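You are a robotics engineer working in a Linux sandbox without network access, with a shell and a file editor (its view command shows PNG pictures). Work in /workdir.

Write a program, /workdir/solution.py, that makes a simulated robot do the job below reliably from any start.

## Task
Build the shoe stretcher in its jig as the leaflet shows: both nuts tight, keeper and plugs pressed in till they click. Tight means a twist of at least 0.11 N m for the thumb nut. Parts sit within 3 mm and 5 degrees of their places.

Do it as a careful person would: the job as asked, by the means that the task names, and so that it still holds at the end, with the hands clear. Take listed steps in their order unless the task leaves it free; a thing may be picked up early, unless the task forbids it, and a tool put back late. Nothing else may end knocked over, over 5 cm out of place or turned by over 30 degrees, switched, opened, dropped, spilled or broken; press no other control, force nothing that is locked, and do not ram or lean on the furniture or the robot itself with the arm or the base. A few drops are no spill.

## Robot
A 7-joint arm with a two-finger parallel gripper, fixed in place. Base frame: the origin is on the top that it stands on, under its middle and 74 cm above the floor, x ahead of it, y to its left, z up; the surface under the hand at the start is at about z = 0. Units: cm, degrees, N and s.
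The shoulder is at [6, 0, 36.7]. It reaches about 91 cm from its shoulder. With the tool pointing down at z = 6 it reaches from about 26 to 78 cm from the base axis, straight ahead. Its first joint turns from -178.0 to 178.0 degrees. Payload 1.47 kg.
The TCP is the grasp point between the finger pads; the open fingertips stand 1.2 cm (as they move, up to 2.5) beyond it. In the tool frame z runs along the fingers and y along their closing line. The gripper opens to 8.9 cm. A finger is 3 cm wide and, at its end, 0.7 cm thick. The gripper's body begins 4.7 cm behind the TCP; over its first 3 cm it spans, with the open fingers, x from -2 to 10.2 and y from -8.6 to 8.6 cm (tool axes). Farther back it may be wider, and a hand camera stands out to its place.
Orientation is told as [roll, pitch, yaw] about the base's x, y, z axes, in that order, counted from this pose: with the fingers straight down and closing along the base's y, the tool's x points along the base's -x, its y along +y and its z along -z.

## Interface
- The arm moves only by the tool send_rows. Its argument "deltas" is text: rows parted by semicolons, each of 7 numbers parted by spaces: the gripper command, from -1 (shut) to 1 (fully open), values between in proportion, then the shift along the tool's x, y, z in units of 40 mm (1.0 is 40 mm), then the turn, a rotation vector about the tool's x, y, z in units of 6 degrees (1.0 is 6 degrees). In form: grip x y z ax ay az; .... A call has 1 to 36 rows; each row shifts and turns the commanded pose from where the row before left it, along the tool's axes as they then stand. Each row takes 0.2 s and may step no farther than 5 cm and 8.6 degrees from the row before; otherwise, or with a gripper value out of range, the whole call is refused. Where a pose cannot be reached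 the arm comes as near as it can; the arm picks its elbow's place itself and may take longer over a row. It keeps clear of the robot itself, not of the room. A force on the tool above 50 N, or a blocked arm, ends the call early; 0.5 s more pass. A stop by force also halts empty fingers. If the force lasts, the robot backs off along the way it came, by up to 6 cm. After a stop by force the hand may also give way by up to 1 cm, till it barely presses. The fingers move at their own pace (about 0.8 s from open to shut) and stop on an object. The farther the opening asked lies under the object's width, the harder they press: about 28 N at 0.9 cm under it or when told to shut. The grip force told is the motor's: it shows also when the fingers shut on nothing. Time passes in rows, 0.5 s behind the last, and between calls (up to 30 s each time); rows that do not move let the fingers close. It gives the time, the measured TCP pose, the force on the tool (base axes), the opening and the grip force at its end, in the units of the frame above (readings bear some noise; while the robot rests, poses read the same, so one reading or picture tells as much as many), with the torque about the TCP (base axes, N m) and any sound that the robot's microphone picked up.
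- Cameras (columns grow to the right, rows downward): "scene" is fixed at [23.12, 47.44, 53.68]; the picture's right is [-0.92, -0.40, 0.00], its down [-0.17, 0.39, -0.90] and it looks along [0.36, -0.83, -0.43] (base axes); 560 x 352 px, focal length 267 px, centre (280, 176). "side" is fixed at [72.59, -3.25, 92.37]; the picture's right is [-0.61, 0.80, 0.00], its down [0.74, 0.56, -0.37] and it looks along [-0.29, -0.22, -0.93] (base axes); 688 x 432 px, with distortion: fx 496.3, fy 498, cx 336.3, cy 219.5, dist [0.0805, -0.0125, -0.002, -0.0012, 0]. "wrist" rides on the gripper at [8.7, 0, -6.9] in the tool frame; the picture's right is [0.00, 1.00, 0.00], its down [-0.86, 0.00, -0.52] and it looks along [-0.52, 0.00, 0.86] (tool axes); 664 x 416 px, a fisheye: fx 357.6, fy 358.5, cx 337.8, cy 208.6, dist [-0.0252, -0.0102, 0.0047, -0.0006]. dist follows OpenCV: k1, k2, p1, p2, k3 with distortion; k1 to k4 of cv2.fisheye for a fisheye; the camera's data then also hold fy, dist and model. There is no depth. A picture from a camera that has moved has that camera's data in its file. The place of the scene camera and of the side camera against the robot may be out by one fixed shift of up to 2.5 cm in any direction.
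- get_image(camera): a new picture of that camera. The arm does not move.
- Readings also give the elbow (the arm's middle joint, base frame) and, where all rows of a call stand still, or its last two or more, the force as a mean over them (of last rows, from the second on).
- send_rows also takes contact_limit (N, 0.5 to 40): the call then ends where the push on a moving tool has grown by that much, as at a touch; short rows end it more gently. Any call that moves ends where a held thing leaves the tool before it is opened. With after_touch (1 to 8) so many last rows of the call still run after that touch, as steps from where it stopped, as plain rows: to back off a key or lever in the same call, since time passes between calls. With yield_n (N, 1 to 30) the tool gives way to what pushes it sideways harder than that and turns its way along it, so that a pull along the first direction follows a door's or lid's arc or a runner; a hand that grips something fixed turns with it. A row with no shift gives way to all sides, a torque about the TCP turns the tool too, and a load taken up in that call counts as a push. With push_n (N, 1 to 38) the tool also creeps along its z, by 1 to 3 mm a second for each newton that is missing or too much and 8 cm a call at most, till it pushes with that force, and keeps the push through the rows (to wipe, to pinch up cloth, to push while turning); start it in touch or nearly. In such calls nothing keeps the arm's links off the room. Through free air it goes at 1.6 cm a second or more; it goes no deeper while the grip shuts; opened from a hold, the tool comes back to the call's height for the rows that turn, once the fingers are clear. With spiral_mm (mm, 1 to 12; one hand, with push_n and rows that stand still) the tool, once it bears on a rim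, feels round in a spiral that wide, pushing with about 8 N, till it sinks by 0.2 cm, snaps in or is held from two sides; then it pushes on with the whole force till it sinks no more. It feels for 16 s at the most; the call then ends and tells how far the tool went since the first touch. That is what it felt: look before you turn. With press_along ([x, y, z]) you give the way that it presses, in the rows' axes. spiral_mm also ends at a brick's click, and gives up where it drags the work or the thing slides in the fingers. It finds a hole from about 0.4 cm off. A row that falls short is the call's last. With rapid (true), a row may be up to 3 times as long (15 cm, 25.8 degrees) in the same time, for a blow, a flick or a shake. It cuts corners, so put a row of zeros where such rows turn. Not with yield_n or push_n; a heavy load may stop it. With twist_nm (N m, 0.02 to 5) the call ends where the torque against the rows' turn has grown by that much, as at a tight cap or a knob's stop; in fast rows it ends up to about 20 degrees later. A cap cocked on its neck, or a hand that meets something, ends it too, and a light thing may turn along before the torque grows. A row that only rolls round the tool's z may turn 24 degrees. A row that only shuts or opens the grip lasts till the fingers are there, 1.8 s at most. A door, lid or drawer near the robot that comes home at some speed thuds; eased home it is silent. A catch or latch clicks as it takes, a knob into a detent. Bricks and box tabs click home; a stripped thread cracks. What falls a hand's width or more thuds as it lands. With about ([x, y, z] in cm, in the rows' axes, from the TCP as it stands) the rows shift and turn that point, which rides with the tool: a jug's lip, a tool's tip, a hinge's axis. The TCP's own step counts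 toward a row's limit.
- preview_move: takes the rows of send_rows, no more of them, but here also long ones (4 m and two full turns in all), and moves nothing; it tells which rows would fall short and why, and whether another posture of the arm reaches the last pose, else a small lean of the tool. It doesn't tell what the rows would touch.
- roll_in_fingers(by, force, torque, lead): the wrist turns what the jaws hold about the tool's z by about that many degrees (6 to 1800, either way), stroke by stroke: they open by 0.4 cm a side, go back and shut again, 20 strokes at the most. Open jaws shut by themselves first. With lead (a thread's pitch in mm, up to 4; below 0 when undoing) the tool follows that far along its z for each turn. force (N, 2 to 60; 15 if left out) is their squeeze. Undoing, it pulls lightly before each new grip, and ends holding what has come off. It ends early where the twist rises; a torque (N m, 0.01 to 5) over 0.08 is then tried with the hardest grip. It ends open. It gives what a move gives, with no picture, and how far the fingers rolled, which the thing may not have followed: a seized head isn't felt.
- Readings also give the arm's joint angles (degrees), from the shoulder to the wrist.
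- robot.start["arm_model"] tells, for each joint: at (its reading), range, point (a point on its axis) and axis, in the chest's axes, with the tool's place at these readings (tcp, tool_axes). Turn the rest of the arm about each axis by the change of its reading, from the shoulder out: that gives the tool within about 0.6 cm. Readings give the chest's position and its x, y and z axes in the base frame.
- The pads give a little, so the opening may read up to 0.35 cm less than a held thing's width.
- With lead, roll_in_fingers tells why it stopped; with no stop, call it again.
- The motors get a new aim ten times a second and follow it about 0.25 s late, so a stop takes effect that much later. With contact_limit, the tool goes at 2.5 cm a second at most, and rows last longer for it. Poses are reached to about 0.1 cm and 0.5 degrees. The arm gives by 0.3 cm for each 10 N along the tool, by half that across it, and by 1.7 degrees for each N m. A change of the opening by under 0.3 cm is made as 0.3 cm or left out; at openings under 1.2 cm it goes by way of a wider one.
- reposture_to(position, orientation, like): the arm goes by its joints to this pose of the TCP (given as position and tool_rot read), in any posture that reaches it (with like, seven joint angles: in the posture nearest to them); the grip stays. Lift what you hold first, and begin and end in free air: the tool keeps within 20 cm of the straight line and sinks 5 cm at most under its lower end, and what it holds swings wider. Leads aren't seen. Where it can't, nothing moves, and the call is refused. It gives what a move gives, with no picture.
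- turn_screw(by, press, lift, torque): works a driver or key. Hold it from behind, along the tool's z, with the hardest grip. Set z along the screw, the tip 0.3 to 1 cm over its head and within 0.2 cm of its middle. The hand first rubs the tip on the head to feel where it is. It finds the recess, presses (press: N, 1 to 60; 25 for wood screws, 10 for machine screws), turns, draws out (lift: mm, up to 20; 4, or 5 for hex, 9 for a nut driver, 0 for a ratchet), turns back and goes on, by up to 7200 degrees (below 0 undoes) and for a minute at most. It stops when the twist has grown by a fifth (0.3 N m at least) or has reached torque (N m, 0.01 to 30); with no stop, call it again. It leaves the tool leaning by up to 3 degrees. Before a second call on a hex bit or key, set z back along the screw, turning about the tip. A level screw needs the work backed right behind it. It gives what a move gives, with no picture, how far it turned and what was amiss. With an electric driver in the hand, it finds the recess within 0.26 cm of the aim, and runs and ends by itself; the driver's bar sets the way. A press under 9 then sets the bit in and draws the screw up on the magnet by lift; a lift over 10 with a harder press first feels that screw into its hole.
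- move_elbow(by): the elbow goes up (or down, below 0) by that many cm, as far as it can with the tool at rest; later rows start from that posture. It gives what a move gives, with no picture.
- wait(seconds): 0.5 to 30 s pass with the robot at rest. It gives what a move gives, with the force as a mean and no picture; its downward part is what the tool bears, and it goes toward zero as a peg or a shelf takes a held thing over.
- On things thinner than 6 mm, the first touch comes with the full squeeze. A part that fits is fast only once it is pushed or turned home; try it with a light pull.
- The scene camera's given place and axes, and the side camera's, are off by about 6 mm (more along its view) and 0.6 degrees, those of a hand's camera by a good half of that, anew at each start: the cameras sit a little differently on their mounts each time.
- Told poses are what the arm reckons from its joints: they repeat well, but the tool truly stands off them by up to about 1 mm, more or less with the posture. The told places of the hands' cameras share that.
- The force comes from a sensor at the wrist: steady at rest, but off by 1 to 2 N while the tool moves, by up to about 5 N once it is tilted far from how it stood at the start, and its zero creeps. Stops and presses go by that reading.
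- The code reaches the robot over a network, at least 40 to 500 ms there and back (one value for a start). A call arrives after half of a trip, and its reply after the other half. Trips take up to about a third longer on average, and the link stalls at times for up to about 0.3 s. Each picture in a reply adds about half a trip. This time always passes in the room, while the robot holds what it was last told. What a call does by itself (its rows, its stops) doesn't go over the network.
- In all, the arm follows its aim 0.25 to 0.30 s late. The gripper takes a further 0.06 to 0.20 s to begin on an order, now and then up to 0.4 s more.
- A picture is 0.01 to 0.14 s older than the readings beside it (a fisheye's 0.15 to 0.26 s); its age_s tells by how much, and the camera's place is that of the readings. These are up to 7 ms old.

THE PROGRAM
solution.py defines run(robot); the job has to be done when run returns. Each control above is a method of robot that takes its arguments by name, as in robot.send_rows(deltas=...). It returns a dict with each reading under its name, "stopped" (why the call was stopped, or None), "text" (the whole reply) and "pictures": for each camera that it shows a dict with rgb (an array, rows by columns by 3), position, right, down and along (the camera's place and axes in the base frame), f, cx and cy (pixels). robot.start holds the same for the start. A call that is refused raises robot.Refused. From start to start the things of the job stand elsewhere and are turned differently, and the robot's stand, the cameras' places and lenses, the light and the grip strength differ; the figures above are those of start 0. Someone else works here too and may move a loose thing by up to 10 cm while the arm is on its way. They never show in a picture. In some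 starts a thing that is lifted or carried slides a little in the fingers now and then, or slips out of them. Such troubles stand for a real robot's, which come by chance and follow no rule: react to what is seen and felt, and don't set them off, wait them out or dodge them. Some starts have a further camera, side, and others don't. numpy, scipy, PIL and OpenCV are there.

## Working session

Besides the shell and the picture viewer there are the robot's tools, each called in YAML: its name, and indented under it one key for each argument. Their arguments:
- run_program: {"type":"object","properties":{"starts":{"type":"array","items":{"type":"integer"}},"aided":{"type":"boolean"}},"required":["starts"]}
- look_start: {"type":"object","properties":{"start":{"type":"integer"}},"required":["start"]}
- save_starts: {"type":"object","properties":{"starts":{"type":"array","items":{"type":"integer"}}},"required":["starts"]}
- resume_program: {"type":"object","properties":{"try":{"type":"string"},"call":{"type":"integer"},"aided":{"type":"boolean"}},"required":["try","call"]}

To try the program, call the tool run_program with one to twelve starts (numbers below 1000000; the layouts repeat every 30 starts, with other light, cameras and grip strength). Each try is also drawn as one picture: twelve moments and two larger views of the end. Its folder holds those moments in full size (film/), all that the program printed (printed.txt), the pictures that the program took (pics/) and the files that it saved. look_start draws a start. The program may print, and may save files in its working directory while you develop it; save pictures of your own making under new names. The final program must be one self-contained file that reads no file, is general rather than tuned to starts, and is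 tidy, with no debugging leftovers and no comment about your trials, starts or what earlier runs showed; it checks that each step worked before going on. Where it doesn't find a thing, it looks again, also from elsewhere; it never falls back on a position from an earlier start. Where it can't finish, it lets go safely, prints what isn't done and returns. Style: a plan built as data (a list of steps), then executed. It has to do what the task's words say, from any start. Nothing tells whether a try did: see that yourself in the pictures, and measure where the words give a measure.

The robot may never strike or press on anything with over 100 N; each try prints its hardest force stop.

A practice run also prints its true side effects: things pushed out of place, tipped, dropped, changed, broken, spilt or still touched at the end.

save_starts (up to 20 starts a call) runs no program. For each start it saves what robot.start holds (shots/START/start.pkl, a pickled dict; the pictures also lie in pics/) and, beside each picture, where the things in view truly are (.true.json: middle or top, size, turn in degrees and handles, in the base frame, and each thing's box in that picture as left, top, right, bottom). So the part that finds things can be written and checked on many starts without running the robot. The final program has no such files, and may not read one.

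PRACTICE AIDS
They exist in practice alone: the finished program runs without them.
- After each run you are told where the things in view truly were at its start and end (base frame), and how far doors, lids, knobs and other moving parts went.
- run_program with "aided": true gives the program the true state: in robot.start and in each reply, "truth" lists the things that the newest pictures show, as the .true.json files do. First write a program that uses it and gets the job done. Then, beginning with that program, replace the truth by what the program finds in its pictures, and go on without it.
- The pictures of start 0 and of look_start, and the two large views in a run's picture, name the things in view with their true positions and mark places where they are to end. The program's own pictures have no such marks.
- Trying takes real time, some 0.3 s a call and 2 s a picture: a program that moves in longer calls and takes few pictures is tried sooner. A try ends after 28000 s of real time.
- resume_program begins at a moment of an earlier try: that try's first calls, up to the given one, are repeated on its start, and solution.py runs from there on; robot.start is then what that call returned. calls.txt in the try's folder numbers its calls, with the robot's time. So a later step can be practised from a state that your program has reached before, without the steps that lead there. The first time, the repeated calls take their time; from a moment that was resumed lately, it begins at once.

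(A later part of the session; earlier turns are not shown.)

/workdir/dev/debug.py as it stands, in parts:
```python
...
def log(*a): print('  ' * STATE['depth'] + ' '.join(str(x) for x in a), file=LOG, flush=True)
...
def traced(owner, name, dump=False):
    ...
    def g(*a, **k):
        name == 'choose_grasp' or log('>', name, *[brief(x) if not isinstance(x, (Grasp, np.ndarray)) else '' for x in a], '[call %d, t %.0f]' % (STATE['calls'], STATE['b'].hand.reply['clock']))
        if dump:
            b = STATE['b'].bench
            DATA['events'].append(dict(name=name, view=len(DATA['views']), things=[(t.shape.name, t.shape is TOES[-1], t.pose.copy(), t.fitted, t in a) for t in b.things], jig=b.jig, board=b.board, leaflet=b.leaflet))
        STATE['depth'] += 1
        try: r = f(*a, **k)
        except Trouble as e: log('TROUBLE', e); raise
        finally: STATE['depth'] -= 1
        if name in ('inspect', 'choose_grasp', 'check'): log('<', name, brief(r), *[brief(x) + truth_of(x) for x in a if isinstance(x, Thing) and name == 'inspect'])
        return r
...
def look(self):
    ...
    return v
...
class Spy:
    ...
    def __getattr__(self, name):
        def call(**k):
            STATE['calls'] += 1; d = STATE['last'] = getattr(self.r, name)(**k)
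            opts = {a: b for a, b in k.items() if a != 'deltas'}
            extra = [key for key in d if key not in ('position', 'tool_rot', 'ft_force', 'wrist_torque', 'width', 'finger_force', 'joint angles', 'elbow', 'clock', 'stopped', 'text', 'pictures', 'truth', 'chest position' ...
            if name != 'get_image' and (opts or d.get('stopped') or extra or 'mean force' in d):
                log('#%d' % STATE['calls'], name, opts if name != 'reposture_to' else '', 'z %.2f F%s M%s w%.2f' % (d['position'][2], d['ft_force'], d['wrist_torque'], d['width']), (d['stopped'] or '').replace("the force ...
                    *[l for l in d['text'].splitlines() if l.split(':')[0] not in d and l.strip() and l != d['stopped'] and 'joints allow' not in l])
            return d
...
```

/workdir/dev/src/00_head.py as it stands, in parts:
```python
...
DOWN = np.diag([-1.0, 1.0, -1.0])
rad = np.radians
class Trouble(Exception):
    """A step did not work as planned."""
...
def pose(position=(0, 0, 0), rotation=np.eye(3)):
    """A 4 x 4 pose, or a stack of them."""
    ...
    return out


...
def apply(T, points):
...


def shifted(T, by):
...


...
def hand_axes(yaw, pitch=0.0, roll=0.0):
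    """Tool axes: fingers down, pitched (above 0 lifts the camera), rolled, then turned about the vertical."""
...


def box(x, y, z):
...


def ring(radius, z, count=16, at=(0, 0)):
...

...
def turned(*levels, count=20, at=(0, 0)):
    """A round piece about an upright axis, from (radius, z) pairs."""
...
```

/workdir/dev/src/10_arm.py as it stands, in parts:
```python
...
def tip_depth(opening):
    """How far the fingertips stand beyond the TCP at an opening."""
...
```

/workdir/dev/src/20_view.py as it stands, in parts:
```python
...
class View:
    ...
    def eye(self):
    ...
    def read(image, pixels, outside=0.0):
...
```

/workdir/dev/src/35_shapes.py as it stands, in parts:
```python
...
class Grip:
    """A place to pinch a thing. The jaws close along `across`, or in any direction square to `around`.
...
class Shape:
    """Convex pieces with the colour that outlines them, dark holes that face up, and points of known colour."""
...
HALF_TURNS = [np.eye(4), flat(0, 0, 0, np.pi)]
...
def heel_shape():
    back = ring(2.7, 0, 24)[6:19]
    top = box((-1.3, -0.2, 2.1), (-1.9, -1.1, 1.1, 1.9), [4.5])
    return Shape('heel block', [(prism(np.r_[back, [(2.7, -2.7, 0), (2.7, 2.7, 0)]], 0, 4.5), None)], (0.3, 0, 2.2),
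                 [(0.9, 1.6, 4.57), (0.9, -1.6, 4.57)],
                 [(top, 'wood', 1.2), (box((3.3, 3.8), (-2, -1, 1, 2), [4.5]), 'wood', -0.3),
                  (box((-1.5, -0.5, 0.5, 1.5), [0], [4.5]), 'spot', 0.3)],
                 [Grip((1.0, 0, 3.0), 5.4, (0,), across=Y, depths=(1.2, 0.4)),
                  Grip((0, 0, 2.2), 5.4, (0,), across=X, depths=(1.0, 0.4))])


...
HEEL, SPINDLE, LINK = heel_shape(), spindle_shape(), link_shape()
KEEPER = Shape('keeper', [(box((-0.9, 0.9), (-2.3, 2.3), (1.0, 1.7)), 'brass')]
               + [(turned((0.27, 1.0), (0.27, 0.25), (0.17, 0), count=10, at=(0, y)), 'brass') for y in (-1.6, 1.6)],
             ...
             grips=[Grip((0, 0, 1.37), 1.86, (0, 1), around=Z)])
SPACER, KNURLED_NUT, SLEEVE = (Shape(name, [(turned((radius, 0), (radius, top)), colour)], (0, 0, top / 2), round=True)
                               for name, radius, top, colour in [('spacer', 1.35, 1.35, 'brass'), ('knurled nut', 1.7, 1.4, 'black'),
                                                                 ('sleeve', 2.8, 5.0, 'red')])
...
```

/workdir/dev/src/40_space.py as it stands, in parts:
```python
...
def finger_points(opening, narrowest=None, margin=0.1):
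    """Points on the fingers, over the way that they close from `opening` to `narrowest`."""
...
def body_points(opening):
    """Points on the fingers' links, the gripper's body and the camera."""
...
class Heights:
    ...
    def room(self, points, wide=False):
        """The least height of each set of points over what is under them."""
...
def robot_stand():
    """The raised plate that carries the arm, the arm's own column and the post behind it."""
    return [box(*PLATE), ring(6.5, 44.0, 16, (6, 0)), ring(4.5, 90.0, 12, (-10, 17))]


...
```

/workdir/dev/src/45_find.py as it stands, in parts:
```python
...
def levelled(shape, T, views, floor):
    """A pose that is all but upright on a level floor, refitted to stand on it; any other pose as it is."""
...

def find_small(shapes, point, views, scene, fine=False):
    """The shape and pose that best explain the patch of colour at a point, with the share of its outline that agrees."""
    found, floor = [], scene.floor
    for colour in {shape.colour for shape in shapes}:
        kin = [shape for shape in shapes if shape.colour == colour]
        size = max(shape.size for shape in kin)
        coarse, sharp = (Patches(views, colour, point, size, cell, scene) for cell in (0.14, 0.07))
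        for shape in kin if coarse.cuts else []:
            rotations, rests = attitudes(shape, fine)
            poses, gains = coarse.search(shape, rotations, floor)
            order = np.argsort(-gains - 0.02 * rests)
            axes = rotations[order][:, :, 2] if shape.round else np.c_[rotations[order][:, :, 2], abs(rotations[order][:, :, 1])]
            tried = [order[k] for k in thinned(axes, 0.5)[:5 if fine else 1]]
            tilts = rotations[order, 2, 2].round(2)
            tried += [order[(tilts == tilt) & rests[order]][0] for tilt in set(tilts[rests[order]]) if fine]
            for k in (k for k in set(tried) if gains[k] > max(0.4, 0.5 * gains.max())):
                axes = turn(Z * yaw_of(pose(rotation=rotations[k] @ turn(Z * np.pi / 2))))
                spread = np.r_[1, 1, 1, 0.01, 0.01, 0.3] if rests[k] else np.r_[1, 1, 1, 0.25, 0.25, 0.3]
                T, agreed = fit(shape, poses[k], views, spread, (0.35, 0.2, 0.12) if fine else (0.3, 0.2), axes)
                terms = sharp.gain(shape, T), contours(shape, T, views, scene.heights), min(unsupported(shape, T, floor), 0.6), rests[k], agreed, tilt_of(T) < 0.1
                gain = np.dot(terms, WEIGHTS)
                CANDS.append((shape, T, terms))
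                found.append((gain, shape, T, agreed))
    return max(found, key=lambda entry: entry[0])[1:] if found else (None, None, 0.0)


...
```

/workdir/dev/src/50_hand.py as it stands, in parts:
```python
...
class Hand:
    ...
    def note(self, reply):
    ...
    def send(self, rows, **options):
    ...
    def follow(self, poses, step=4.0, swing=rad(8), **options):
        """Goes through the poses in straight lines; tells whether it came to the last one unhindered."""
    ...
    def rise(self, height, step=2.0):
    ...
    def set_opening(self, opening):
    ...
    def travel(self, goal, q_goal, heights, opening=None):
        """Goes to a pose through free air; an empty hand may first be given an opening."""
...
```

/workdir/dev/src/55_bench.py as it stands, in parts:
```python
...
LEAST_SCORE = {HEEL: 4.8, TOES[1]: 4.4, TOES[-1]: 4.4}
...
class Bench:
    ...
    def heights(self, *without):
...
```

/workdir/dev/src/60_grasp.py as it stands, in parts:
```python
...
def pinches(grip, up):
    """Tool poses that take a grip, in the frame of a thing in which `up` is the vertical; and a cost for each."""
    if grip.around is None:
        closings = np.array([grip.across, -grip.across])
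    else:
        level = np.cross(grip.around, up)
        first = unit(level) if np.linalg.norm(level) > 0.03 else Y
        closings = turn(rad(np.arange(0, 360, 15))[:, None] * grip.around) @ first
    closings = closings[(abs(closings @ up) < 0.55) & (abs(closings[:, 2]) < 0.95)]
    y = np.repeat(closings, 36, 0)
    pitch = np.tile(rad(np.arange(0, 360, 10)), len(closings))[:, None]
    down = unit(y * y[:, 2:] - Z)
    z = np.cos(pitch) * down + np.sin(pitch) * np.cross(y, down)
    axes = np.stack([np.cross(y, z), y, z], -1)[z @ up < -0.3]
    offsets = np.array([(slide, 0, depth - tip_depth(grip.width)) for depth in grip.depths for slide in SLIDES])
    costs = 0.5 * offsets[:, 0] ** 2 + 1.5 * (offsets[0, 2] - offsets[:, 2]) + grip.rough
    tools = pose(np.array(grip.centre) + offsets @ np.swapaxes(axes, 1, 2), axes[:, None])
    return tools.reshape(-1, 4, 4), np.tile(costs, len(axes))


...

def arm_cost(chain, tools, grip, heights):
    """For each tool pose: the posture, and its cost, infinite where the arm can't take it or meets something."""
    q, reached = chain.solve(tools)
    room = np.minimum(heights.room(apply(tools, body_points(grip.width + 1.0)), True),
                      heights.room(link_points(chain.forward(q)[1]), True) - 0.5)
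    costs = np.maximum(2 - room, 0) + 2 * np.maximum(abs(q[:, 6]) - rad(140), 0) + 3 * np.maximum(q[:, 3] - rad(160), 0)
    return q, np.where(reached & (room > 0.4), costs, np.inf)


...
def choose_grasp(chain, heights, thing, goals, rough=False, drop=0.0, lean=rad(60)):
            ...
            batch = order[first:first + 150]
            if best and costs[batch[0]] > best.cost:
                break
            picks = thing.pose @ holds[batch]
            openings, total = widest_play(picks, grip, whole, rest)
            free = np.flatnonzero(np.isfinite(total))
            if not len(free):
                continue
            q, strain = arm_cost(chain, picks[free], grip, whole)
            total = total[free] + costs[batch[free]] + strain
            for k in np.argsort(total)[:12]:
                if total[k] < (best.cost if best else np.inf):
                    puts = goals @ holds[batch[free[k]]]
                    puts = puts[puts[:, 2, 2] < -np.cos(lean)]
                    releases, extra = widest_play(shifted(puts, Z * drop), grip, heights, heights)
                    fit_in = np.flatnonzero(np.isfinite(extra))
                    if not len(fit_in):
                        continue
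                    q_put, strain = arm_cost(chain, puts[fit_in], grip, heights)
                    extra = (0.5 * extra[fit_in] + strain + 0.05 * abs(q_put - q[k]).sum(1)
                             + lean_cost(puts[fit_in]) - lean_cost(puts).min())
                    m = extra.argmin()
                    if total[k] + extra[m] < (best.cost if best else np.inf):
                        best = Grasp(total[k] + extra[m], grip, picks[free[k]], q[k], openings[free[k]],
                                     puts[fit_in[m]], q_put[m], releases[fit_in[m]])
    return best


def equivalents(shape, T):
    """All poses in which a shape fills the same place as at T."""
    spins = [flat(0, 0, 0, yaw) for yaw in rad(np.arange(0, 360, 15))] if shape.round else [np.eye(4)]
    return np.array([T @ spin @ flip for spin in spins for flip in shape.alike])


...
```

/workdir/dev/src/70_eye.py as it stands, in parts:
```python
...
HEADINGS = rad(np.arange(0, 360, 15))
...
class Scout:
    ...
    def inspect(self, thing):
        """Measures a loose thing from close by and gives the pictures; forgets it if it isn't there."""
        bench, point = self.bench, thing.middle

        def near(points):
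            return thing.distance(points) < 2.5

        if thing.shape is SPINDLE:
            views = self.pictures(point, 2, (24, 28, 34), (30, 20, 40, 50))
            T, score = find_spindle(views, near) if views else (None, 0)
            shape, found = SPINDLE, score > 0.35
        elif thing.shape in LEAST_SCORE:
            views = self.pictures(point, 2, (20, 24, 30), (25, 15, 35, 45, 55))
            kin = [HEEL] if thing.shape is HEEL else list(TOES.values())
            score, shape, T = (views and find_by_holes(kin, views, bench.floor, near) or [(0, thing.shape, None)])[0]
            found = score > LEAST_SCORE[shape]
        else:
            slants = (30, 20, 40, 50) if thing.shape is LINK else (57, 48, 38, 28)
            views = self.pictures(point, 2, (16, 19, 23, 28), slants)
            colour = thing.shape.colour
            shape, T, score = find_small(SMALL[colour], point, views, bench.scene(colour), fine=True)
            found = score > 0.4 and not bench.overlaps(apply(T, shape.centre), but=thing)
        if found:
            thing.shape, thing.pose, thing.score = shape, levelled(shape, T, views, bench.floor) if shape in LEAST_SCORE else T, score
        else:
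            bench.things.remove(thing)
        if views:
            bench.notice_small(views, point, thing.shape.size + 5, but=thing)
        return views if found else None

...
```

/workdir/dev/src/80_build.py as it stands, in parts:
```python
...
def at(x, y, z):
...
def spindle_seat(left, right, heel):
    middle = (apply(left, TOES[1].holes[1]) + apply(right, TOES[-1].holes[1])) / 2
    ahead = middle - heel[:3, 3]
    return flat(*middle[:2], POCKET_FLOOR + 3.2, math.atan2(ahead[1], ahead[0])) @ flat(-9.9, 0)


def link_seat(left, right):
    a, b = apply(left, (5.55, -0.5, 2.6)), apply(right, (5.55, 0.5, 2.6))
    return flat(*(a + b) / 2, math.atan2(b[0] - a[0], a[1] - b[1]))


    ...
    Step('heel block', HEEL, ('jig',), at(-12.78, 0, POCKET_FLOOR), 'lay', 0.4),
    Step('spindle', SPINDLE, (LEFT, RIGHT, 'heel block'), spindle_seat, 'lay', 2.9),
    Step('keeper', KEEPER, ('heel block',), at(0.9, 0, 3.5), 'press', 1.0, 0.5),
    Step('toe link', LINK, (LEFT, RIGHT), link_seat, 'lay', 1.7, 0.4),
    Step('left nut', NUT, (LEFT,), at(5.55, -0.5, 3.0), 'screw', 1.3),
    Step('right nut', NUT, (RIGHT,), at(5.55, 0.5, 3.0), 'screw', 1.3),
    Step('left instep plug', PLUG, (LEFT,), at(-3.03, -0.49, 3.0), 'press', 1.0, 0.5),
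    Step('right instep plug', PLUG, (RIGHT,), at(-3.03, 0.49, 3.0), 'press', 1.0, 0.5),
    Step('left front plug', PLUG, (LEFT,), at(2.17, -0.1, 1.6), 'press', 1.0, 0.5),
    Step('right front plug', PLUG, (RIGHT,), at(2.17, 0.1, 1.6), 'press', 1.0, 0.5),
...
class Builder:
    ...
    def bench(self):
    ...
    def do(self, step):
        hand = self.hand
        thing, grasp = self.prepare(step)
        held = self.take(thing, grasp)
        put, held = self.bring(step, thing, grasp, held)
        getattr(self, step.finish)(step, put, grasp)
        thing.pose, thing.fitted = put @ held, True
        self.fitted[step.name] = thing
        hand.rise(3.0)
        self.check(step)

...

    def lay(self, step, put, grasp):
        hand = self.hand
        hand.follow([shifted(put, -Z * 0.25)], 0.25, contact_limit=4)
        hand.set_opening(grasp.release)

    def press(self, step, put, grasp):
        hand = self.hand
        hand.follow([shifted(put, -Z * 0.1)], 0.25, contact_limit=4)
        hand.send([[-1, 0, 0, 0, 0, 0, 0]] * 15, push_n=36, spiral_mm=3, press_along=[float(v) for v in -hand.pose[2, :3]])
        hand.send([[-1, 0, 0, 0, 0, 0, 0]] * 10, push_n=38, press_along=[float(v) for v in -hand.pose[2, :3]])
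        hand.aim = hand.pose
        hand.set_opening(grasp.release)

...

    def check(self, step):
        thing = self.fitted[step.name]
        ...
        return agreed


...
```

```bash
cd /workdir; python - <<'EOF'
p='dev/src/35_shapes.py'; s=open(p).read()
old=s[s.index("KEEPER = Shape"):s.index("SPACER, KNURLED_NUT")]
s=s.replace(old,'''SHALLOW = (0.35, 0.22, 0.5)
KEEPER = Shape('keeper', [(box((-0.88, 0.88), (-2.26, 2.26), (0.94, 1.63)), 'brass')]
               + [(turned((0.27, 0.94), (0.27, 0.25), (0.12, 0), count=10, at=(0, y)), 'brass') for y in (-1.6, 1.6)],
               (0, 0, 1.25), creases=[box((-0.88, 0.88), (-2.26, 2.26), [z])[[0, 1, 3, 2]] for z in (0.94, 1.63)],
               rests=(0, 53, 90, 180), alike=HALF_TURNS,
               grips=[Grip((0, 0, 1.28), 1.8, (0, 1, 2), across=X, depths=(0.5, 0.35, 0.2)),
                      Grip((0, 0, 1.28), 4.6, (0, 1, 2), across=Y, depths=(0.5, 0.35, 0.2))])
NUT = Shape('thumb nut', [(turned((0.76, 0), (0.85, 0.09), (0.85, 0.91), (0.76, 1.0)), 'brass')], (0, 0, 0.5), [(0, 0, 1.0)],
            creases=[ring(r, z, 20) for r in (0.8, 0.27) for z in (0, 1.0)], rests=(0, 90), round=True,
            alike=[np.eye(4), pose(Z, DOWN)], grips=[Grip((0, 0, 0.5), 1.7, (0,), around=Z, depths=(0.3, 0.15, 0.55))])
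PLUG = Shape('plug', [(turned((0.93, 0.93), (0.92, 1.66), (0.66, 1.9), (0.05, 2.0)), 'black'),
                      (turned((0.28, 0.93), (0.28, 0.3), (0.15, 0), count=10), 'black')], (0, 0, 1.35),
             creases=[ring(0.93, 0.93, 20), ring(0.92, 1.66, 20)], rests=(0, 51, 93, 143, 171, 180), round=True,
             grips=[Grip((0, 0, 1.3), 1.86, (0, 1), around=Z, depths=(0.5, 0.35, 0.2))])
''').replace("SHALLOW = (0.35, 0.22, 0.5)\n","")
s=s.replace("[(2.7, -2.7, 0), (2.7, 2.7, 0)]], 0, 4.5)","[(2.7, -2.7, 0), (2.7, 2.7, 0)]], 0, 4.55)")
open(p,'w').write(s)
p='dev/src/40_space.py'; s=open(p).read()
s=s.replace("ring(6.5, 44.0, 16, (6, 0))","ring(6.5, 22.0, 16, (6, 0)), ring(3.0, 44.0, 12, (6, 0))"); open(p,'w').write(s)
p='dev/src/45_find.py'; s=open(p).read()
s=s.replace('''def find_small(''','''def settled(shape, T, floor):
    """A pose lowered or raised onto the floor, where that is level and near."""
    points = apply(T, shape.points)
    under = floor.at(points[:, None] + ring(0.2, 0, 6))
    low, high = ((points[:, 2] - level).min() for level in (under.max(1), under.min(1)))
    return shifted(T, -Z * low) if high - low < 0.03 and abs(low) < 0.35 else shifted(T, Z * 0.08)


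def find_small(''')
open(p,'w').write(s)
p='dev/src/70_eye.py'; s=open(p).read()
s=s.replace("""            thing.shape, thing.pose, thing.score = shape, levelled(shape, T, views, bench.floor) if shape in LEAST_SCORE else T, score
""","""            T = levelled(shape, T, views, bench.floor) if shape in LEAST_SCORE else settled(shape, T, bench.floor)
            thing.shape, thing.pose, thing.score = shape, T, score
""")
open(p,'w').write(s)
p='dev/src/60_grasp.py'; s=open(p).read()
s=s.replace("3 * np.maximum(q[:, 3] - rad(160), 0)","8 * np.maximum(q[:, 3] - rad(155), 0)")
s=s.replace("costs = 0.5 * offsets[:, 0] ** 2 + 1.5 * (offsets[0, 2] - offsets[:, 2]) + grip.rough","costs = 1.2 * abs(offsets[:, 0]) + 1.5 * abs(offsets[0, 2] - offsets[:, 2]) + grip.rough")
s=s.replace('''def equivalents(''','''def choose_push(chain, heights, point, along):
    """The pose and posture in which the shut fingertips press down on a point, lying along a line if they can."""
    yaw, pitch, roll = (v.ravel() for v in np.meshgrid(HEADINGS, rad([0, -15, 15, -30, 30]), rad([0, -12, 12, -24, 24])))
    axes = hand_axes(yaw, pitch, roll)
    tips = np.c_[1.5 * np.sign(-axes[:, 2, 0].round(3)), 0.7 * np.sign(-axes[:, 2, 1].round(3)), np.full(len(yaw), tip_depth(0))]
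    tools = pose(point - (axes @ tips[..., None])[..., 0], axes)
    q, costs = arm_cost(chain, tools, 0.0, heights)
    costs += 3 * abs(pitch) + 2 * abs(roll) + 0.3 * abs(axes[:, :, 1] @ along) + 0.1 * abs(q[:, 6])
    costs[heights.room(apply(tools, finger_points(0))) < 0.15] = np.inf
    if not np.isfinite(costs.min()):
        raise Trouble('no way to press')
    return tools[costs.argmin()], q[costs.argmin()]


def equivalents(''')
s=s.replace("def arm_cost(chain, tools, grip, heights)","def arm_cost(chain, tools, width, heights)").replace("body_points(grip.width + 1.0)","body_points(width + 1.0)")
s=s.replace("arm_cost(chain, picks[free], grip, whole)","arm_cost(chain, picks[free], grip.width, whole)").replace("arm_cost(chain, puts[fit_in], grip, heights)","arm_cost(chain, puts[fit_in], grip.width, heights)")
open(p,'w').write(s)
p='dev/src/80_build.py'; s=open(p).read()
s=s.replace("POCKET_FLOOR + 3.2","POCKET_FLOOR + 3.38").replace("(5.55, -0.5, 2.6)","(5.55, -0.5, 2.78)").replace("(5.55, 0.5, 2.6)","(5.55, 0.5, 2.78)")
s=s.replace("spindle_seat, 'lay', 2.9)","spindle_seat, 'lay', 2.7)").replace("at(0.9, 0, 3.5), 'press', 1.0, 0.5","at(0.9, 0, 3.65), 'press', 0.95, 0.35").replace("link_seat, 'lay', 1.7, 0.4","link_seat, 'lay', 1.55, 0.4")
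s=s.replace("0.5, 3.0), 'screw', 1.3)","0.5, 3.18), 'screw', 1.15, 0.3)").replace("0.49, 3.0), 'press', 1.0, 0.5","0.49, 3.15), 'press', 0.95, 0.35").replace("0.1, 1.6), 'press', 1.0, 0.5","0.1, 1.8), 'press', 0.95, 0.35")
old=s[s.index("    def press(self"):s.index("    def check(self")]
s=s.replace(old,'''    def press(self, step, thing, put, grasp):
        hand, down = self.hand, [float(v) for v in -self.hand.pose[2, :3]]
        hand.follow([shifted(put, -Z * 0.1)], 0.25, contact_limit=4)
        if hand.pose[2, 3] - put[2, 3] > step.entry - 0.25:
            hand.send([[-1, 0, 0, 0, 0, 0, 0]] * 15, push_n=10, spiral_mm=3, press_along=down)
            hand.aim = hand.pose
        hand.set_opening(grasp.release)
        hand.rise(3.0)
        top = apply(thing.pose, Z * thing.shape.points[:, 2].max())
        tool, q = choose_push(hand.chain, self.bench.heights(thing), top, thing.pose[:3, 1])
        hand.travel(shifted(tool, Z * 2.2), q, self.bench.heights())
        hand.set_opening(0)
        hand.follow([shifted(tool, -Z * 0.3)], 0.25, contact_limit=6)
        hand.send([[-1, 0, 0, 0, 0, 0, 0]] * 12, push_n=38, press_along=[float(v) for v in -hand.pose[2, :3]])
        hand.aim = hand.pose
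        log('pressed', hand.pose[:3, 3] - tool[:3, 3])

    def screw(self, step, thing, put, grasp):
        hand = self.hand
        hand.follow([shifted(put, -Z * 0.1)], 0.25, contact_limit=3)
        log('nut over seat', hand.pose[:3, 3] - put[:3, 3])
        hand.gripped = 0.0
        for by in (360, 360, 720, 1800, 1800):
            hand.note(hand.robot.roll_in_fingers(by=by, torque=0.15, lead=1.0))
            hand.look()
            log([(t['centre'], t['yaw'], t['tilt']) for t in STATE['truth'] or [] if t['name'] == 'thumb nut'], hand.pose[:3, 3] - put[:3, 3], hand.reply['text'][:400])
            if hand.reply['stopped']:
                break
        hand.aim = hand.pose
        hand.set_opening(grasp.release)

''')
s=s.replace("""        getattr(self, step.finish)(step, put, grasp)
        thing.pose, thing.fitted = put @ held, True
""","""        thing.pose = put @ held
        getattr(self, step.finish)(step, thing, put, grasp)
        thing.fitted = True
""").replace("def lay(self, step, put, grasp)","def lay(self, step, thing, put, grasp)")
open(p,'w').write(s)
p='dev/debug.py'; s=open(p).read()
s=s.replace("and 'joints allow' not in key]","and 'joints allow' not in key and 'stopped in' not in key]")
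s=s.replace("""'TOUCH'),""","""'TOUCH').replace('; the commanded pose is now the measured one', ''),""")
s=s.replace("opts = {a: b for a, b in k.items() if a != 'deltas'}","opts = {a: b for a, b in k.items() if a not in ('deltas', 'press_along')}")
s=s.replace("or extra or 'mean force' in d)","or extra)")
s=s.replace("if name in ('inspect', 'choose_grasp', 'check'): log(","if name in ('inspect', 'choose_grasp', 'check'): log(")
open(p,'w').write(s)
EOF
dev/mk
```

```text
(no output)
```

run_program:
  starts: [4,5]
  aided: true

```text
start 4: the program ran to its end; ended at 1055 s after 373 calls; force stops 0; side effects: none; picture: runs/015_start4/film.png
truly, at the start (base frame, cm): toe half middle [6.3, 36.7, 2.2], turned 84.0 degrees; toe half middle [-3.3, 29.5, 2.2], turned 64.0 degrees; heel block middle [58.9, 21.0, 2.3], turned -105.0 degrees; spreader spindle middle [36.6, 16.9, 2.3], turned -126.0 degrees; toe link middle [45.8, 39.3, 1.9], turned 3.0 degrees; brass keeper middle [31.1, 38.0, 1.7], turned -18.0 degrees; thumb nut middle [57.2, 27.0, 0.5], turned 173.0 degrees; bunion plug middle [41.0, 43.0, 1.8], turned 152.0 degrees; bunion plug middle [48.5, 26.7, 1.0], turned 130.0 degrees; thumb nut middle [42.1, 39.0, 1.3], turned 148.0 degrees; bunion plug middle [35.3, 33.7, 1.8], turned -14.0 degrees; bunion plug middle [24.8, 38.0, 1.8], turned 19.0 degrees; sanding sleeve middle [67.8, 27.5, 2.5], turned 0.0 degrees; parts board middle [37.0, 38.6, 1.3], turned 3.0 degrees; brass spacer middle [66.0, 36.5, 0.7], turned 0.0 degrees; rubber drum middle [76.5, 25.5, 2.5], turned 0.0 degrees
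truly, at the end (base frame, cm): toe half middle [35.8, 21.8, 3.4], turned 0.0 degrees; toe half middle [35.8, 27.1, 3.4], turned 0.0 degrees; heel block middle [16.2, 24.5, 3.5], turned 0.0 degrees; spreader spindle middle [19.3, 24.5, 4.6], turned 0.0 degrees; toe link middle [41.4, 24.5, 4.2], turned 0.0 degrees; brass keeper middle [17.1, 24.5, 5.8], turned 0.0 degrees; thumb nut middle [41.4, 22.2, 4.9], turned 178.0 degrees; bunion plug middle [37.9, 21.9, 4.6], turned 178.0 degrees; bunion plug middle [32.8, 22.3, 5.5], turned 143.0 degrees; thumb nut middle [41.4, 26.7, 4.9], turned 126.0 degrees; bunion plug middle [38.1, 27.0, 4.7], turned -24.0 degrees; bunion plug middle [32.7, 26.8, 6.1], turned 39.0 degrees; parts board middle [37.0, 38.6, 1.3], turned 3.0 degrees; sanding sleeve middle [67.8, 27.5, 2.5], turned 0.0 degrees; brass spacer middle [66.0, 36.5, 0.7], turned 0.0 degrees; leaflet middle [35.3, 59.2, 13.3], turned 0.0 degrees

start 5: the program ran to its end; ended at 253 s after 110 calls; force stops 0; side effects: none; picture: runs/015_start5/film.png
truly, at the start (base frame, cm): toe half middle [25.4, 3.0, 2.2], turned 3.0 degrees; toe half middle [29.4, 14.0, 2.2], turned 16.0 degrees; heel block middle [26.6, -43.8, 2.3], turned 94.0 degrees; spreader spindle middle [34.9, -22.3, 3.0], turned -91.0 degrees; toe link middle [38.2, -39.0, 1.9], turned -91.0 degrees; brass keeper middle [41.5, -54.6, 0.9], turned -148.0 degrees; thumb nut middle [18.2, -40.3, 0.5], turned 16.0 degrees; bunion plug middle [44.9, 3.9, 1.0], turned -109.0 degrees; bunion plug middle [26.9, -21.4, 2.2], turned 0.0 degrees; thumb nut middle [14.7, -23.0, 0.5], turned 60.0 degrees; bunion plug middle [25.7, -31.0, 2.2], turned -4.0 degrees; bunion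 plug middle [41.2, -42.6, 1.8], turned -41.0 degrees; leaflet middle [57.9, -25.6, 13.3], turned -88.0 degrees; parts board middle [38.0, -30.2, 1.3], turned -91.0 degrees; brass spacer middle [36.5, -56.0, 0.7], turned -90.0 degrees; sanding sleeve middle [27.5, -57.8, 2.5], turned -90.0 degrees
truly, at the end (base frame, cm): toe half middle [21.8, -25.8, 3.4], turned -90.0 degrees; toe half middle [27.3, -25.7, 3.4], turned -90.0 degrees; heel block middle [24.5, -6.3, 3.5], turned -90.0 degrees; spreader spindle middle [34.9, -22.3, 3.0], turned -91.0 degrees; toe link middle [38.2, -39.0, 1.9], turned -91.0 degrees; brass keeper middle [41.5, -54.6, 0.9], turned -148.0 degrees; thumb nut middle [18.2, -40.3, 0.5], turned 16.0 degrees; bunion plug middle [44.9, 3.9, 1.0], turned -109.0 degrees; bunion plug middle [10.0, -43.9, 1.0], turned -30.0 degrees; thumb nut middle [14.7, -23.0, 0.5], turned 60.0 degrees; bunion plug middle [17.8, -50.0, 1.0], turned -9.0 degrees; bunion plug middle [41.2, -42.6, 1.8], turned -41.0 degrees; parts board middle [38.0, -30.2, 1.3], turned -91.0 degrees; leaflet middle [57.9, -25.6, 13.3], turned -88.0 degrees
CRASH ValueError: need at least one array to concatenate
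```

```bash
cd /workdir; dev/lg 015_start4 'do  keeper' 400 420 | grep -v 'notice_\|inspect\|choose_grasp\|> take\|> bring\|fit toe half\|fit heel\|contact_limit.: 6} z [0-9.]* F[^M]*M[^w]*w[23]' | head -90; tail -12 runs/015_start5/log.txt | cut -c1-160
```

```text
> do  keeper [call 139, t 289]
    fit keeper (v40) moved [ 0.02  0.06 -0.01] [ 0.02 -0.   -0.03] agreed 0.91 -> [ 2.12 13.52  0.77] y162.2 t0.1
    fit keeper (v41) moved [-0.01  0.02 -0.01] [-0.06 -0.01  0.02] agreed 0.89 -> [-11.92  -0.05   7.19] y179.7 t0.1
  > press  keeper <keeper [-11.95  -0.06   4.74] y179.6 t0.0 s0.94>   [call 154, t 316]
    #155 send_rows {'contact_limit': 4} z 8.52 F[-0.5, 0.2, 0.3] M[0.06, -0.07, 0.02] w1.80 stopped in row 6: TOUCH 
    #160 send_rows {'contact_limit': 6} z 9.13 F[0.5, 0.3, 0.3] M[-0.05, 0.08, 0.01] w0.00 stopped in row 11: TOUCH 
    #161 send_rows {'push_n': 38} z 8.95 F[-5.7, -5.4, 37.4] M[-0.2, 0.13, 0.06] w0.00  {'heard': 'snap'}
    pressed [0.07 0.07 0.08]
  > check  keeper [call 162, t 333]
    fit keeper (v42, v43) moved [0.09 0.12 0.08] [ 0.31  3.77 -0.13] agreed 0.95 -> [-11.95   0.06   4.82] y179.5 t3.8
  < check 0.95
> do  toe link [call 167, t 342]
    fit toe link (v46) moved [ 0.01  0.02 -0.  ] [ 0.    0.   -0.38] agreed 0.97 -> [16.73 14.87  1.7 ] y3.3 t0.1
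    fit toe link (v47) moved [-0.02 -0.   -0.01] [ 0.94  0.   -0.07] agreed 0.41 -> [12.35 -0.04  7.2 ] y-0.0 t0.6
  > lay  toe link <toe link [12.39  0.06  4.08] y-0.4 t0.0 s0.76>   [call 182, t 372]
    #183 send_rows {'contact_limit': 4} z 6.52 F[-0.3, -0.6, 0.1] M[0.05, -0.01, 0.02] w1.80 stopped in row 9: TOUCH 
  > check  toe link [call 185, t 377]
    fit toe link (v48, v49) moved [ 0.02 -0.14 -0.24] [ 0.27 -1.27  0.14] agreed 0.58 -> [12.42 -0.08  3.84] y-0.3 t1.3
  < check 0.58
> do  left nut [call 190, t 384]
    fit thumb nut (v52) moved [-0.08  0.22 -0.02] [-0. -0.  0.] agreed 0.98 -> [13.08 14.6   0.8 ] y60.8 t3.2
    fit thumb nut (v53) moved [-0.03  0.01 -0.01] [ 0.77 -0.65  0.  ] agreed 0.90 -> [12.37  2.34  7.17] y44.7 t0.3
  > screw  left nut <thumb nut [12.43  2.32  4.41] y44.7 t0.0 s0.96>   [call 206, t 419]
    #207 send_rows {'contact_limit': 3} z 7.58 F[0.2, -0.5, 0.8] M[0.09, 0.08, 0.02] w1.69 stopped in row 7: TOUCH 
    nut over seat [-0.01 -0.03  0.42]
    #208 roll_in_fingers {'by': 360, 'torque': 0.15, 'lead': 1.0} z 7.55 F[0.5, -0.2, -0.2] M[0.05, 0.09, 0.0] w2.56  {'fingers rolled': 360.0, 'strokes': 3}
    [([57.2, 27.0, 0.5], 173.0, 0), ([41.4, 26.7, 5.3], 130.0, 0)] [-0.11 -0.1   0.39] clock: 440.0
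position: [41.31, 26.72, 7.55]
tool_rot: [0.3, 0.6, 50.1]
ft_force: [0.5, -0.2, -0.2]
mean force: [0.45, -0.24, -0.15]
wrist_torque: [0.05, 0.09, 0.0]
width: 2.56
finger_force: 0.0
joint angles: [60.2, 26.6, -20.8, 132.6, 22.9, 24.7, 150.2]
elbow: [16.3, 14.3, 60.7]
chest position: [0.02, -0.0, 36.69]
chest axes: [[1.0, 0.0, 0.0], [0.0, 1.0, 0.0], [0.0, 0.0, 1.0]]
fingers rolled: 360.
    #210 roll_in_fingers {'by': 360, 'torque': 0.15, 'lead': 1.0} z 7.52 F[0.3, -0.1, 0.5] M[0.04, 0.05, 0.0] w2.56  {'fingers rolled': 360.0, 'strokes': 3}
    [([57.2, 27.0, 0.5], 173.0, 0), ([41.3, 26.8, 5.2], 129.0, 0)] [-0.11 -0.06  0.36] clock: 467.5
position: [41.31, 26.76, 7.52]
tool_rot: [0.5, 0.7, 49.8]
ft_force: [0.3, -0.1, 0.5]
mean force: [0.15, -0.04, 0.43]
wrist_torque: [0.04, 0.05, 0.0]
width: 2.56
finger_force: 0.1
joint angles: [61.1, 26.9, -21.6, 132.4, 24.0, 25.1, 149.7]
elbow: [16.21, 14.49, 60.59]
chest position: [0.02, -0.0, 36.69]
chest axes: [[1.0, 0.0, 0.0], [0.0, 1.0, 0.0], [0.0, 0.0, 1.0]]
fingers rolled: 360
    #212 roll_in_fingers {'by': 720, 'torque': 0.15, 'lead': 1.0} z 7.48 F[-0.1, -0.3, 0.0] M[0.05, -0.01, 0.01] w2.56  {'fingers rolled': 720.0, 'strokes': 5}
    [([57.2, 27.0, 0.5], 173.0, 0), ([41.3, 26.8, 5.1], 126.0, 0)] [-0.18 -0.1   0.32] clock: 516.0
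position: [41.24, 26.72, 7.48]
tool_rot: [0.9, 0.9, 49.5]
ft_force: [-0.1, -0.3, 0.0]
mean force: [-0.02, -0.39, 0.12]
wrist_torque: [0.05, -0.01, 0.01]
width: 2.56
finger_force: 0.0
joint angles: [61.4, 27.1, -22.1, 132.1, 25.2, 25.7, 148.9]
elbow: [16.18, 14.59, 60.6]
chest position: [0.02, -0.0, 36.69]
chest axes: [[1.0, 0.0, 0.0], [0.0, 1.0, 0.0], [0.0, 0.0, 1.0]]
fingers rolled: 
    #214 roll_in_fingers {'by': 1800, 'torque': 0.15, 'lead': 1.0} z 7.31 F[0.4, -0.4, 0.1] M[0.07, 0.06, 0.0] w2.59 the twist at the wrist rose to the torque asked for {'fingers rolled': 704.0, 'strokes': 6}
    [([57.2, 27.0, 0.5], 173.0, 0), ([41.3, 26.6, 4.9], 125.0, 0)] [-0.16 -0.18  0.15] clock: 572.6
position: [41.26, 26.64, 7.31]
tool_rot: [1.2, -0.2, 101.8]
ft_force: [0.4, -0.4, 0.1]
mean force: [0.3, -0.43, 0.13]
wrist_torque: [0.07, 0.06, 0.0]
width: 2.59
finger_force: 0.1
joint angles: [51.1, 25.7, -12.6, 132.9, 15.5, 23.6, 103.5]
elbow: [17.81, 12.81, 60.91]
chest position: [0.02, -0.0, 36.69]
chest axes: [[1.0, 0.0, 0.0], [0.0, 1.0, 0.0], [0.0, 0.0, 1.0]]
fingers rolled: 70
  > check  left nut [call 217, t 576]
    fit thumb nut (v58, v59) moved [-0.16 -0.13 -0.16] [-3.55  2.23  0.27] agreed 0.77 -> [12.25  2.16  4.26] y45.0 t4.2
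  < check 0.77
> do  right nut [call 222, t 583]
    fit thumb nut (v62) moved [-0.06  0.07 -0.01] [-0. -0. -0.] agreed 0.93 -> [28.21  2.59 -0.01] y5.4 t0.1
    fit thumb nut (v63) moved [-0.02 -0.02 -0.02] [-0.23 -0.14  0.  ] agreed 0.99 -> [12.27 -2.11  7.03] y15.4 t0.2
  > screw  right nut <thumb nut [12.32 -2.2   4.29] y15.4 t0.0 s0.95>   [call 239, t 624]
    #240 send_rows {'contact_limit': 3} z 7.51 F[0.4, -0.5, 0.3] M[0.08, 0.05, 0.0] w1.55 stopped in row 6: TOUCH 
    nut over seat [-0.02 -0.    0.52]
    bench.notice_big(views)
    ~~~~~~~~~~~~~~~~^^^^^^^
  File "solution.py", line 1946, in g
    before = list(self.things); f(self, *a, **k)
                                ~^^^^^^^^^^^^^^^
  File "solution.py", line 1285, in notice_big
    T, agreed = find_spindle(views, self.holds)
                ~~~~~~~~~~~~^^^^^^^^^^^^^^^^^^^
  File "solution.py", line 1022, in find_spindle
    knobs = np.concatenate([view.at_height(blobs(view, 'red'), z) for view in views for z in (1.3, 2.2, 3.1, 4.0)])
ValueError: need at least one array to concatenate
end calls 110 views 28 clock 253 cpu 22
```

```bash
cd /workdir; sed -i "s/, hand.reply\['text'\]\[:400\])/)/" dev/src/80_build.py; dev/lg 015_start4 'screw  right nut' 400 200 | grep '^ *[>#<f]\|pressed\|^ *\[(\|TROUB' | grep -v 'notice_\|> inspect\|> take\|> bring\|fit heel\|^f\|contact_limit.: 6} z [0-9.]* F[^M]*M[^w]*w[23]' | cut -c1-190| head -80; dev/lg 015_start5 'do  heel' 30 150 | tail -18
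```

```text
  > screw  right nut <thumb nut [12.32 -2.2   4.29] y15.4 t0.0 s0.95>   [call 239, t 624]
    #240 send_rows {'contact_limit': 3} z 7.51 F[0.4, -0.5, 0.3] M[0.08, 0.05, 0.0] w1.55 stopped in row 6: TOUCH 
    #241 roll_in_fingers {'by': 360, 'torque': 0.15, 'lead': 1.0} z 7.41 F[0.6, -0.7, 0.4] M[0.11, 0.09, 0.01] w2.48  {'fingers rolled': 360.0, 'strokes': 3}
    [([41.3, 22.2, 5.3], -173.0, 0), ([41.3, 26.6, 4.9], 125.0, 0)] [-0.04 -0.1   0.42] clock: 645.4
    #243 roll_in_fingers {'by': 360, 'torque': 0.15, 'lead': 1.0} z 7.26 F[0.4, -0.5, -0.1] M[0.09, 0.07, 0.01] w2.48  {'fingers rolled': 360.0, 'strokes': 4}
    [([41.3, 22.2, 5.2], -172.0, 0), ([41.3, 26.6, 4.9], 125.0, 0)] [-0.07 -0.07  0.27] clock: 674.1
    #245 roll_in_fingers {'by': 720, 'torque': 0.15, 'lead': 1.0} z 7.06 F[-0.1, -1.0, -0.2] M[0.15, -0.01, 0.01] w2.48  {'fingers rolled': 720.0, 'strokes': 6}
    [([41.3, 22.2, 5.1], -173.0, 0), ([41.3, 26.6, 4.9], 125.0, 0)] [-0.04 -0.11  0.07] clock: 723.8
    #247 roll_in_fingers {'by': 1800, 'torque': 0.15, 'lead': 1.0} z 6.93 F[-0.2, -0.7, 0.4] M[0.1, -0.05, 0.0] w2.52 the twist at the wrist rose to the torque asked for {'fingers rolled': 7
    [([41.2, 22.2, 4.9], 178.0, 0), ([41.2, 26.6, 4.9], 125.0, 0)] [-0.12 -0.06 -0.06] clock: 781.5
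  > check  right nut [call 250, t 784]
    fit toe half (v68, v69) moved [-0.02 -0.05 -0.01] [-0.54 -0.73  0.23] agreed 0.47 -> [6.64 2.58 1.18] y0.4 t1.1
    fit toe half (v68, v69) moved [-0.1  -0.03 -0.01] [-0.61 -0.05 -0.43] agreed 0.43 -> [ 6.63 -2.85  1.2 ] y-0.1 t1.9
    fit thumb nut (v68, v69) moved [-0.1  -0.1  -0.03] [-3.44 -1.52 -2.6 ] agreed 0.81 -> [12.23 -2.33  4.26] y12.8 t3.8
  < check 0.81
> do  left instep plug [call 255, t 792]
  < inspect (v70, v71) <plug [-4.24 13.53  0.78] y-18.9 t0.9 s0.83> TRUE bunion plug d[-0.11  0.   -0.02] dyaw -37.8 tilt 0
  < choose_grasp <grasp c0.06 w1.9 open 3.3/3.3 lean 1/0 q[ 64.  29.   0. 136.   1.  16.  81.]>
    fit plug (v72) moved [ 0.14  0.03 -0.01] [ 0. -0.  0.] agreed 0.95 -> [-4.1  13.56  0.77] y-18.9 t0.9
    fit plug (v73) moved [ 0.01  0.01 -0.02] [-0.01 -0.04  0.  ] agreed 0.86 -> [3.75 2.05 6.88] y-14.7 t0.1
    fit toe half (v73) moved [-0. -0.  0.] [ 0.    0.   -0.17] agreed 0.64 -> [6.64 2.57 1.18] y0.2 t1.1
  > press  left instep plug <plug [3.65 2.11 4.38] y-14.7 t0.0 s0.83>   [call 270, t 818]
    #271 send_rows {'contact_limit': 4} z 8.58 F[-0.1, -0.5, 2.4] M[0.01, 0.02, 0.01] w1.87 stopped in row 5: TOUCH 
    #272 send_rows {'push_n': 10, 'spiral_mm': 3} z 8.48 F[0.8, -1.7, 3.3] M[0.07, 0.09, 0.01] w1.87 stopped in row 15: it sank and bears again, or is held from two sides {'the tool went sin
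    #277 send_rows {'contact_limit': 6} z 9.44 F[0.0, 0.0, 1.3] M[0.08, 0.01, 0.01] w0.00 stopped in row 9: TOUCH 
    #278 send_rows {'push_n': 38} z 9.31 F[-3.3, -7.3, 37.7] M[-0.21, 0.22, 0.03] w0.00  
    pressed [0.43 0.28 0.5 ]
  > check  left instep plug [call 279, t 851]
    fit toe half (v74, v75) moved [-0.01  0.16  0.07] [ 0.1   0.21 -0.57] agreed 0.34 -> [6.63 2.73 1.25] y-0.4 t1.2
    fit toe half (v74, v75) moved [0.04 0.11 0.05] [ 0.07 -0.02  0.12] agreed 0.49 -> [ 6.67 -2.74  1.24] y0.0 t1.8
    fit plug (v74, v75) moved [-0.07  0.35  0.52] [-9.72 -2.84 -0.87] agreed 0.94 -> [3.65 2.24 4.92] y-15.2 t10.1
  < check 0.94
> do  right instep plug [call 284, t 858]
  < inspect (v76, v77) <plug [19.54  2.24  0.  ] y1.3 t0.1 s0.81> TRUE bunion plug d[-0.03  0.03  0.  ] dyaw -128.6 tilt 0
  < choose_grasp <grasp c0.07 w1.9 open 3.3/3.3 lean 0/0 q[ 32.  38.   0. 119.   0.  23.  46.]>
    fit plug (v78) moved [ 0.06 -0.02 -0.  ] [0. 0. 0.] agreed 0.90 -> [19.6   2.22 -0.  ] y1.3 t0.1
    fit plug (v79) moved [ 0.02  0.01 -0.03] [ 0.   -0.36  0.  ] agreed 0.88 -> [ 3.77 -2.16  6.97] y15.0 t0.1
    fit toe half (v79) moved [ 0.09 -0.02  0.  ] [ 0.    0.01 -0.28] agreed 0.67 -> [ 6.76 -2.76  1.24] y-0.3 t1.8
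  > press  right instep plug <plug [ 3.77 -2.16  4.41] y15.0 t0.0 s0.81>   [call 299, t 884]
    #300 send_rows {'contact_limit': 4} z 8.48 F[-0.2, -0.9, 1.4] M[0.1, -0.02, 0.01] w1.87 stopped in row 5: TOUCH 
    #301 send_rows {'push_n': 10, 'spiral_mm': 3} z 8.18 F[-0.3, 0.6, 0.8] M[0.08, 0.05, 0.0] w1.87 stopped in row 15: it sank and bears again, or is held from two sides {'the tool went sinc
    #306 send_rows {'contact_limit': 6} z 9.33 F[0.8, 0.1, 1.7] M[0.06, 0.06, 0.0] w0.00 stopped in row 10: TOUCH 
    #307 send_rows {'push_n': 38} z 8.85 F[-9.6, -6.9, 36.2] M[-0.03, 0.25, -0.02] w0.00  {'heard': 'snap'}
    pressed [0.08 0.1  0.01]
  > check  right instep plug [call 308, t 910]
    fit toe half (v80, v81) moved [ 0.11 -0.12 -0.01] [0.59 0.89 0.95] agreed 0.37 -> [6.71 2.63 1.24] y0.6 t1.9
    fit toe half (v80, v81) moved [ 0.03 -0.07  0.02] [-0.03  0.38  0.58] agreed 0.29 -> [ 6.78 -2.82  1.26] y0.3 t2.0
    fit plug (v80, v81) moved [ 0.02 -0.06 -0.07] [-1.45 -1.22 -0.76] agreed 0.91 -> [ 3.82 -2.26  4.35] y14.3 t1.9
  < check 0.91
> do  left front plug [call 313, t 919]
  < inspect (v82, v83) <plug [6.35 9.17 0.78] y-0.9 t0.1 s0.85> TRUE bunion plug d[-0.03 -0.05 -0.02] dyaw 13.1 tilt 0
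  < choose_grasp <grasp c0.97 w1.9 open 3.3/3.3 lean 0/0 q[ 49.  31.   0. 131.   0.  18.  34.]>
    fit plug (v84) moved [ 0.11  0.07 -0.01] [-0. -0. -0.] agreed 0.88 -> [6.46 9.24 0.76] y-0.9 t0.1
    fit plug (v85) moved [-0.01  0.01 -0.01] [0.   0.11 0.  ] agreed 0.88 -> [9.02 2.53 5.57] y-14.2 t0.1
    fit toe half (v85) moved [ 0.04  0.06 -0.  ] [-0.    0.    0.02] agreed 0.31 -> [6.75 2.69 1.24] y0.6 t1.9
  > press  left front plug <plug [8.98 2.62 2.96] y-14.2 t0.0 s0.85>   [call 328, t 947]
    #329 send_rows {'contact_limit': 4} z 7.35 F[0.4, -0.8, 0.9] M[0.09, -0.02, 0.01] w1.84 stopped in row 4: TOUCH 
    #330 send_rows {'push_n': 10, 'spiral_mm': 3} z 7.16 F[-0.4, -0.4, 3.3] M[0.01, 0.0, 0.0] w1.84 stopped in row 15: it sank and bears again, or is held from two sides {'the tool went sinc
    #335 send_rows {'contact_limit': 6} z 8.33 F[-0.1, 0.1, 2.5] M[0.02, -0.02, 0.01] w0.00 stopped in row 8: TOUCH 
    #336 send_rows {'push_n': 38} z 7.94 F[-6.0, -5.7, 37.4] M[-0.2, 0.27, 0.0] w0.00  
    pressed [0.42 0.33 0.55]
  > check  left front plug [call 337, t 974]
    fit toe half (v86, v87) moved [-0.07  0.01 -0.02] [ 0.01 -0.16 -0.86] agreed 0.16 -> [6.68 2.7  1.22] y-0.2 t1.7
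    fit toe half (v86, v87) moved [-0.12  0.05  0.02] [ 0.12  0.64 -0.85] agreed 0.35 -> [ 6.63 -2.78  1.27] y-0.5 t2.4
    fit plug (v86, v87) moved [ 0.08 -0.07  0.57] [-1.69  3.47 -1.47] agreed 0.89 -> [8.98 2.51 3.54] y-15.8 t3.9
  < check 0.89
> do  right front plug [call 342, t 982]
  < inspect (v88, v89) <plug [12.01 18.47  0.78] y-2.7 t0.0 s0.85> TRUE bunion plug d[-0.09 -0.05 -0.02] dyaw -154.6 tilt 0
  < choose_grasp <grasp c1.06 w1.9 open 3.3/3.3 lean 0/0 q[ 50.  43.  -0. 106.  -0.  31.  68.]>
    fit plug (v90) moved [ 0.08  0.1  -0.01] [-0. -0.  0.] agreed 0.87 -> [12.09 18.57  0.77] y-2.7 t0.0
    fit plug (v91) moved [ 0.02  0.01 -0.04] [0.  0.2 0. ] agreed 0.87 -> [ 9.01 -2.62  5.55] y14.6 t0.1
    fit toe half (v91) moved [0.03 0.05 0.  ] [-0.    0.   -0.02] agreed 0.29 -> [ 6.66 -2.73  1.27] y-0.6 t2.4
  > press  right front plug <plug [ 8.89 -2.6   3.  ] y14.6 t0.0 s0.85>   [call 359, t 1020]
    #360 send_rows {'contact_limit': 4} z 7.31 F[0.1, -0.8, 2.0] M[0.1, 0.06, 0.01] w1.84 stopped in row 5: TOUCH 
    #361 send_rows {'push_n': 10, 'spiral_mm': 3} z 7.24 F[0.2, 0.2, 2.8] M[0.11, 0.0, 0.0] w1.84 stopped in row 15: it sank and bears again, or is held from two sides {'the tool went since 
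    #366 send_rows {'contact_limit': 6} z 8.10 F[0.1, -0.5, 1.1] M[0.08, -0.05, 0.0] w0.00 stopped in row 9: TOUCH 
    #367 send_rows {'push_n': 38} z 7.82 F[-2.0, -6.4, 35.9] M[-0.16, 0.1, 0.08] w0.00  
    pressed [0.62 0.16 0.39]
  > check  right front plug [call 368, t 1047]
    fit toe half (v92, v93) moved [ 0.01 -0.04 -0.03] [0.14 0.37 0.09] agreed 0.14 -> [6.68 2.66 1.18] y-0.1 t2.1
    #107 send_rows {'contact_limit': 4} z 5.19 F[0.4, 0.1, 0.1] M[-0.04, 0.05, -0.01] w5.40 stopped in row 5: TOUCH 
  > check  heel block [call 109, t 242]
    fit toe half () moved [0. 0. 0.] [0. 0. 0.] agreed 0.00 -> [6.68 2.73 1.2 ] y0.4 t0.8
    fit toe half () moved [0. 0. 0.] [0. 0. 0.] agreed 0.00 -> [ 6.86 -2.73  1.22] y0.0 t0.2
    fit heel block () moved [0. 0. 0.] [0. 0. 0.] agreed 0.00 -> [-12.78   0.     1.2 ] y0.0 t0.0
    fit heel block () moved [0. 0. 0.] [0. 0. 0.] agreed 0.00 -> [-12.78   0.     1.2 ] y0.0 t0.0
  < check 0.00
> do  spindle [call 109, t 242]
  > inspect  <spindle [ 3.21 10.29  2.97] y-0.4 t0.4 s0.80> [call 109, t 242]
  < inspect None <spindle [ 3.21 10.29  2.97] y-0.4 t0.4 s0.80> TRUE spreader spindle d[-0.11  0.04 -0.03] dyaw 0.4 tilt 0
  TROUBLE no spindle to be found
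> recover  [call 109, t 242]
Traceback (most recent call last):
  File "solution.py", line 1860, in run
    builder.do(step)
    ~~~~~~~~~~^^^^^^
  File "solution.py", line 1896, in g
    try: r = f(*a, **k)
```

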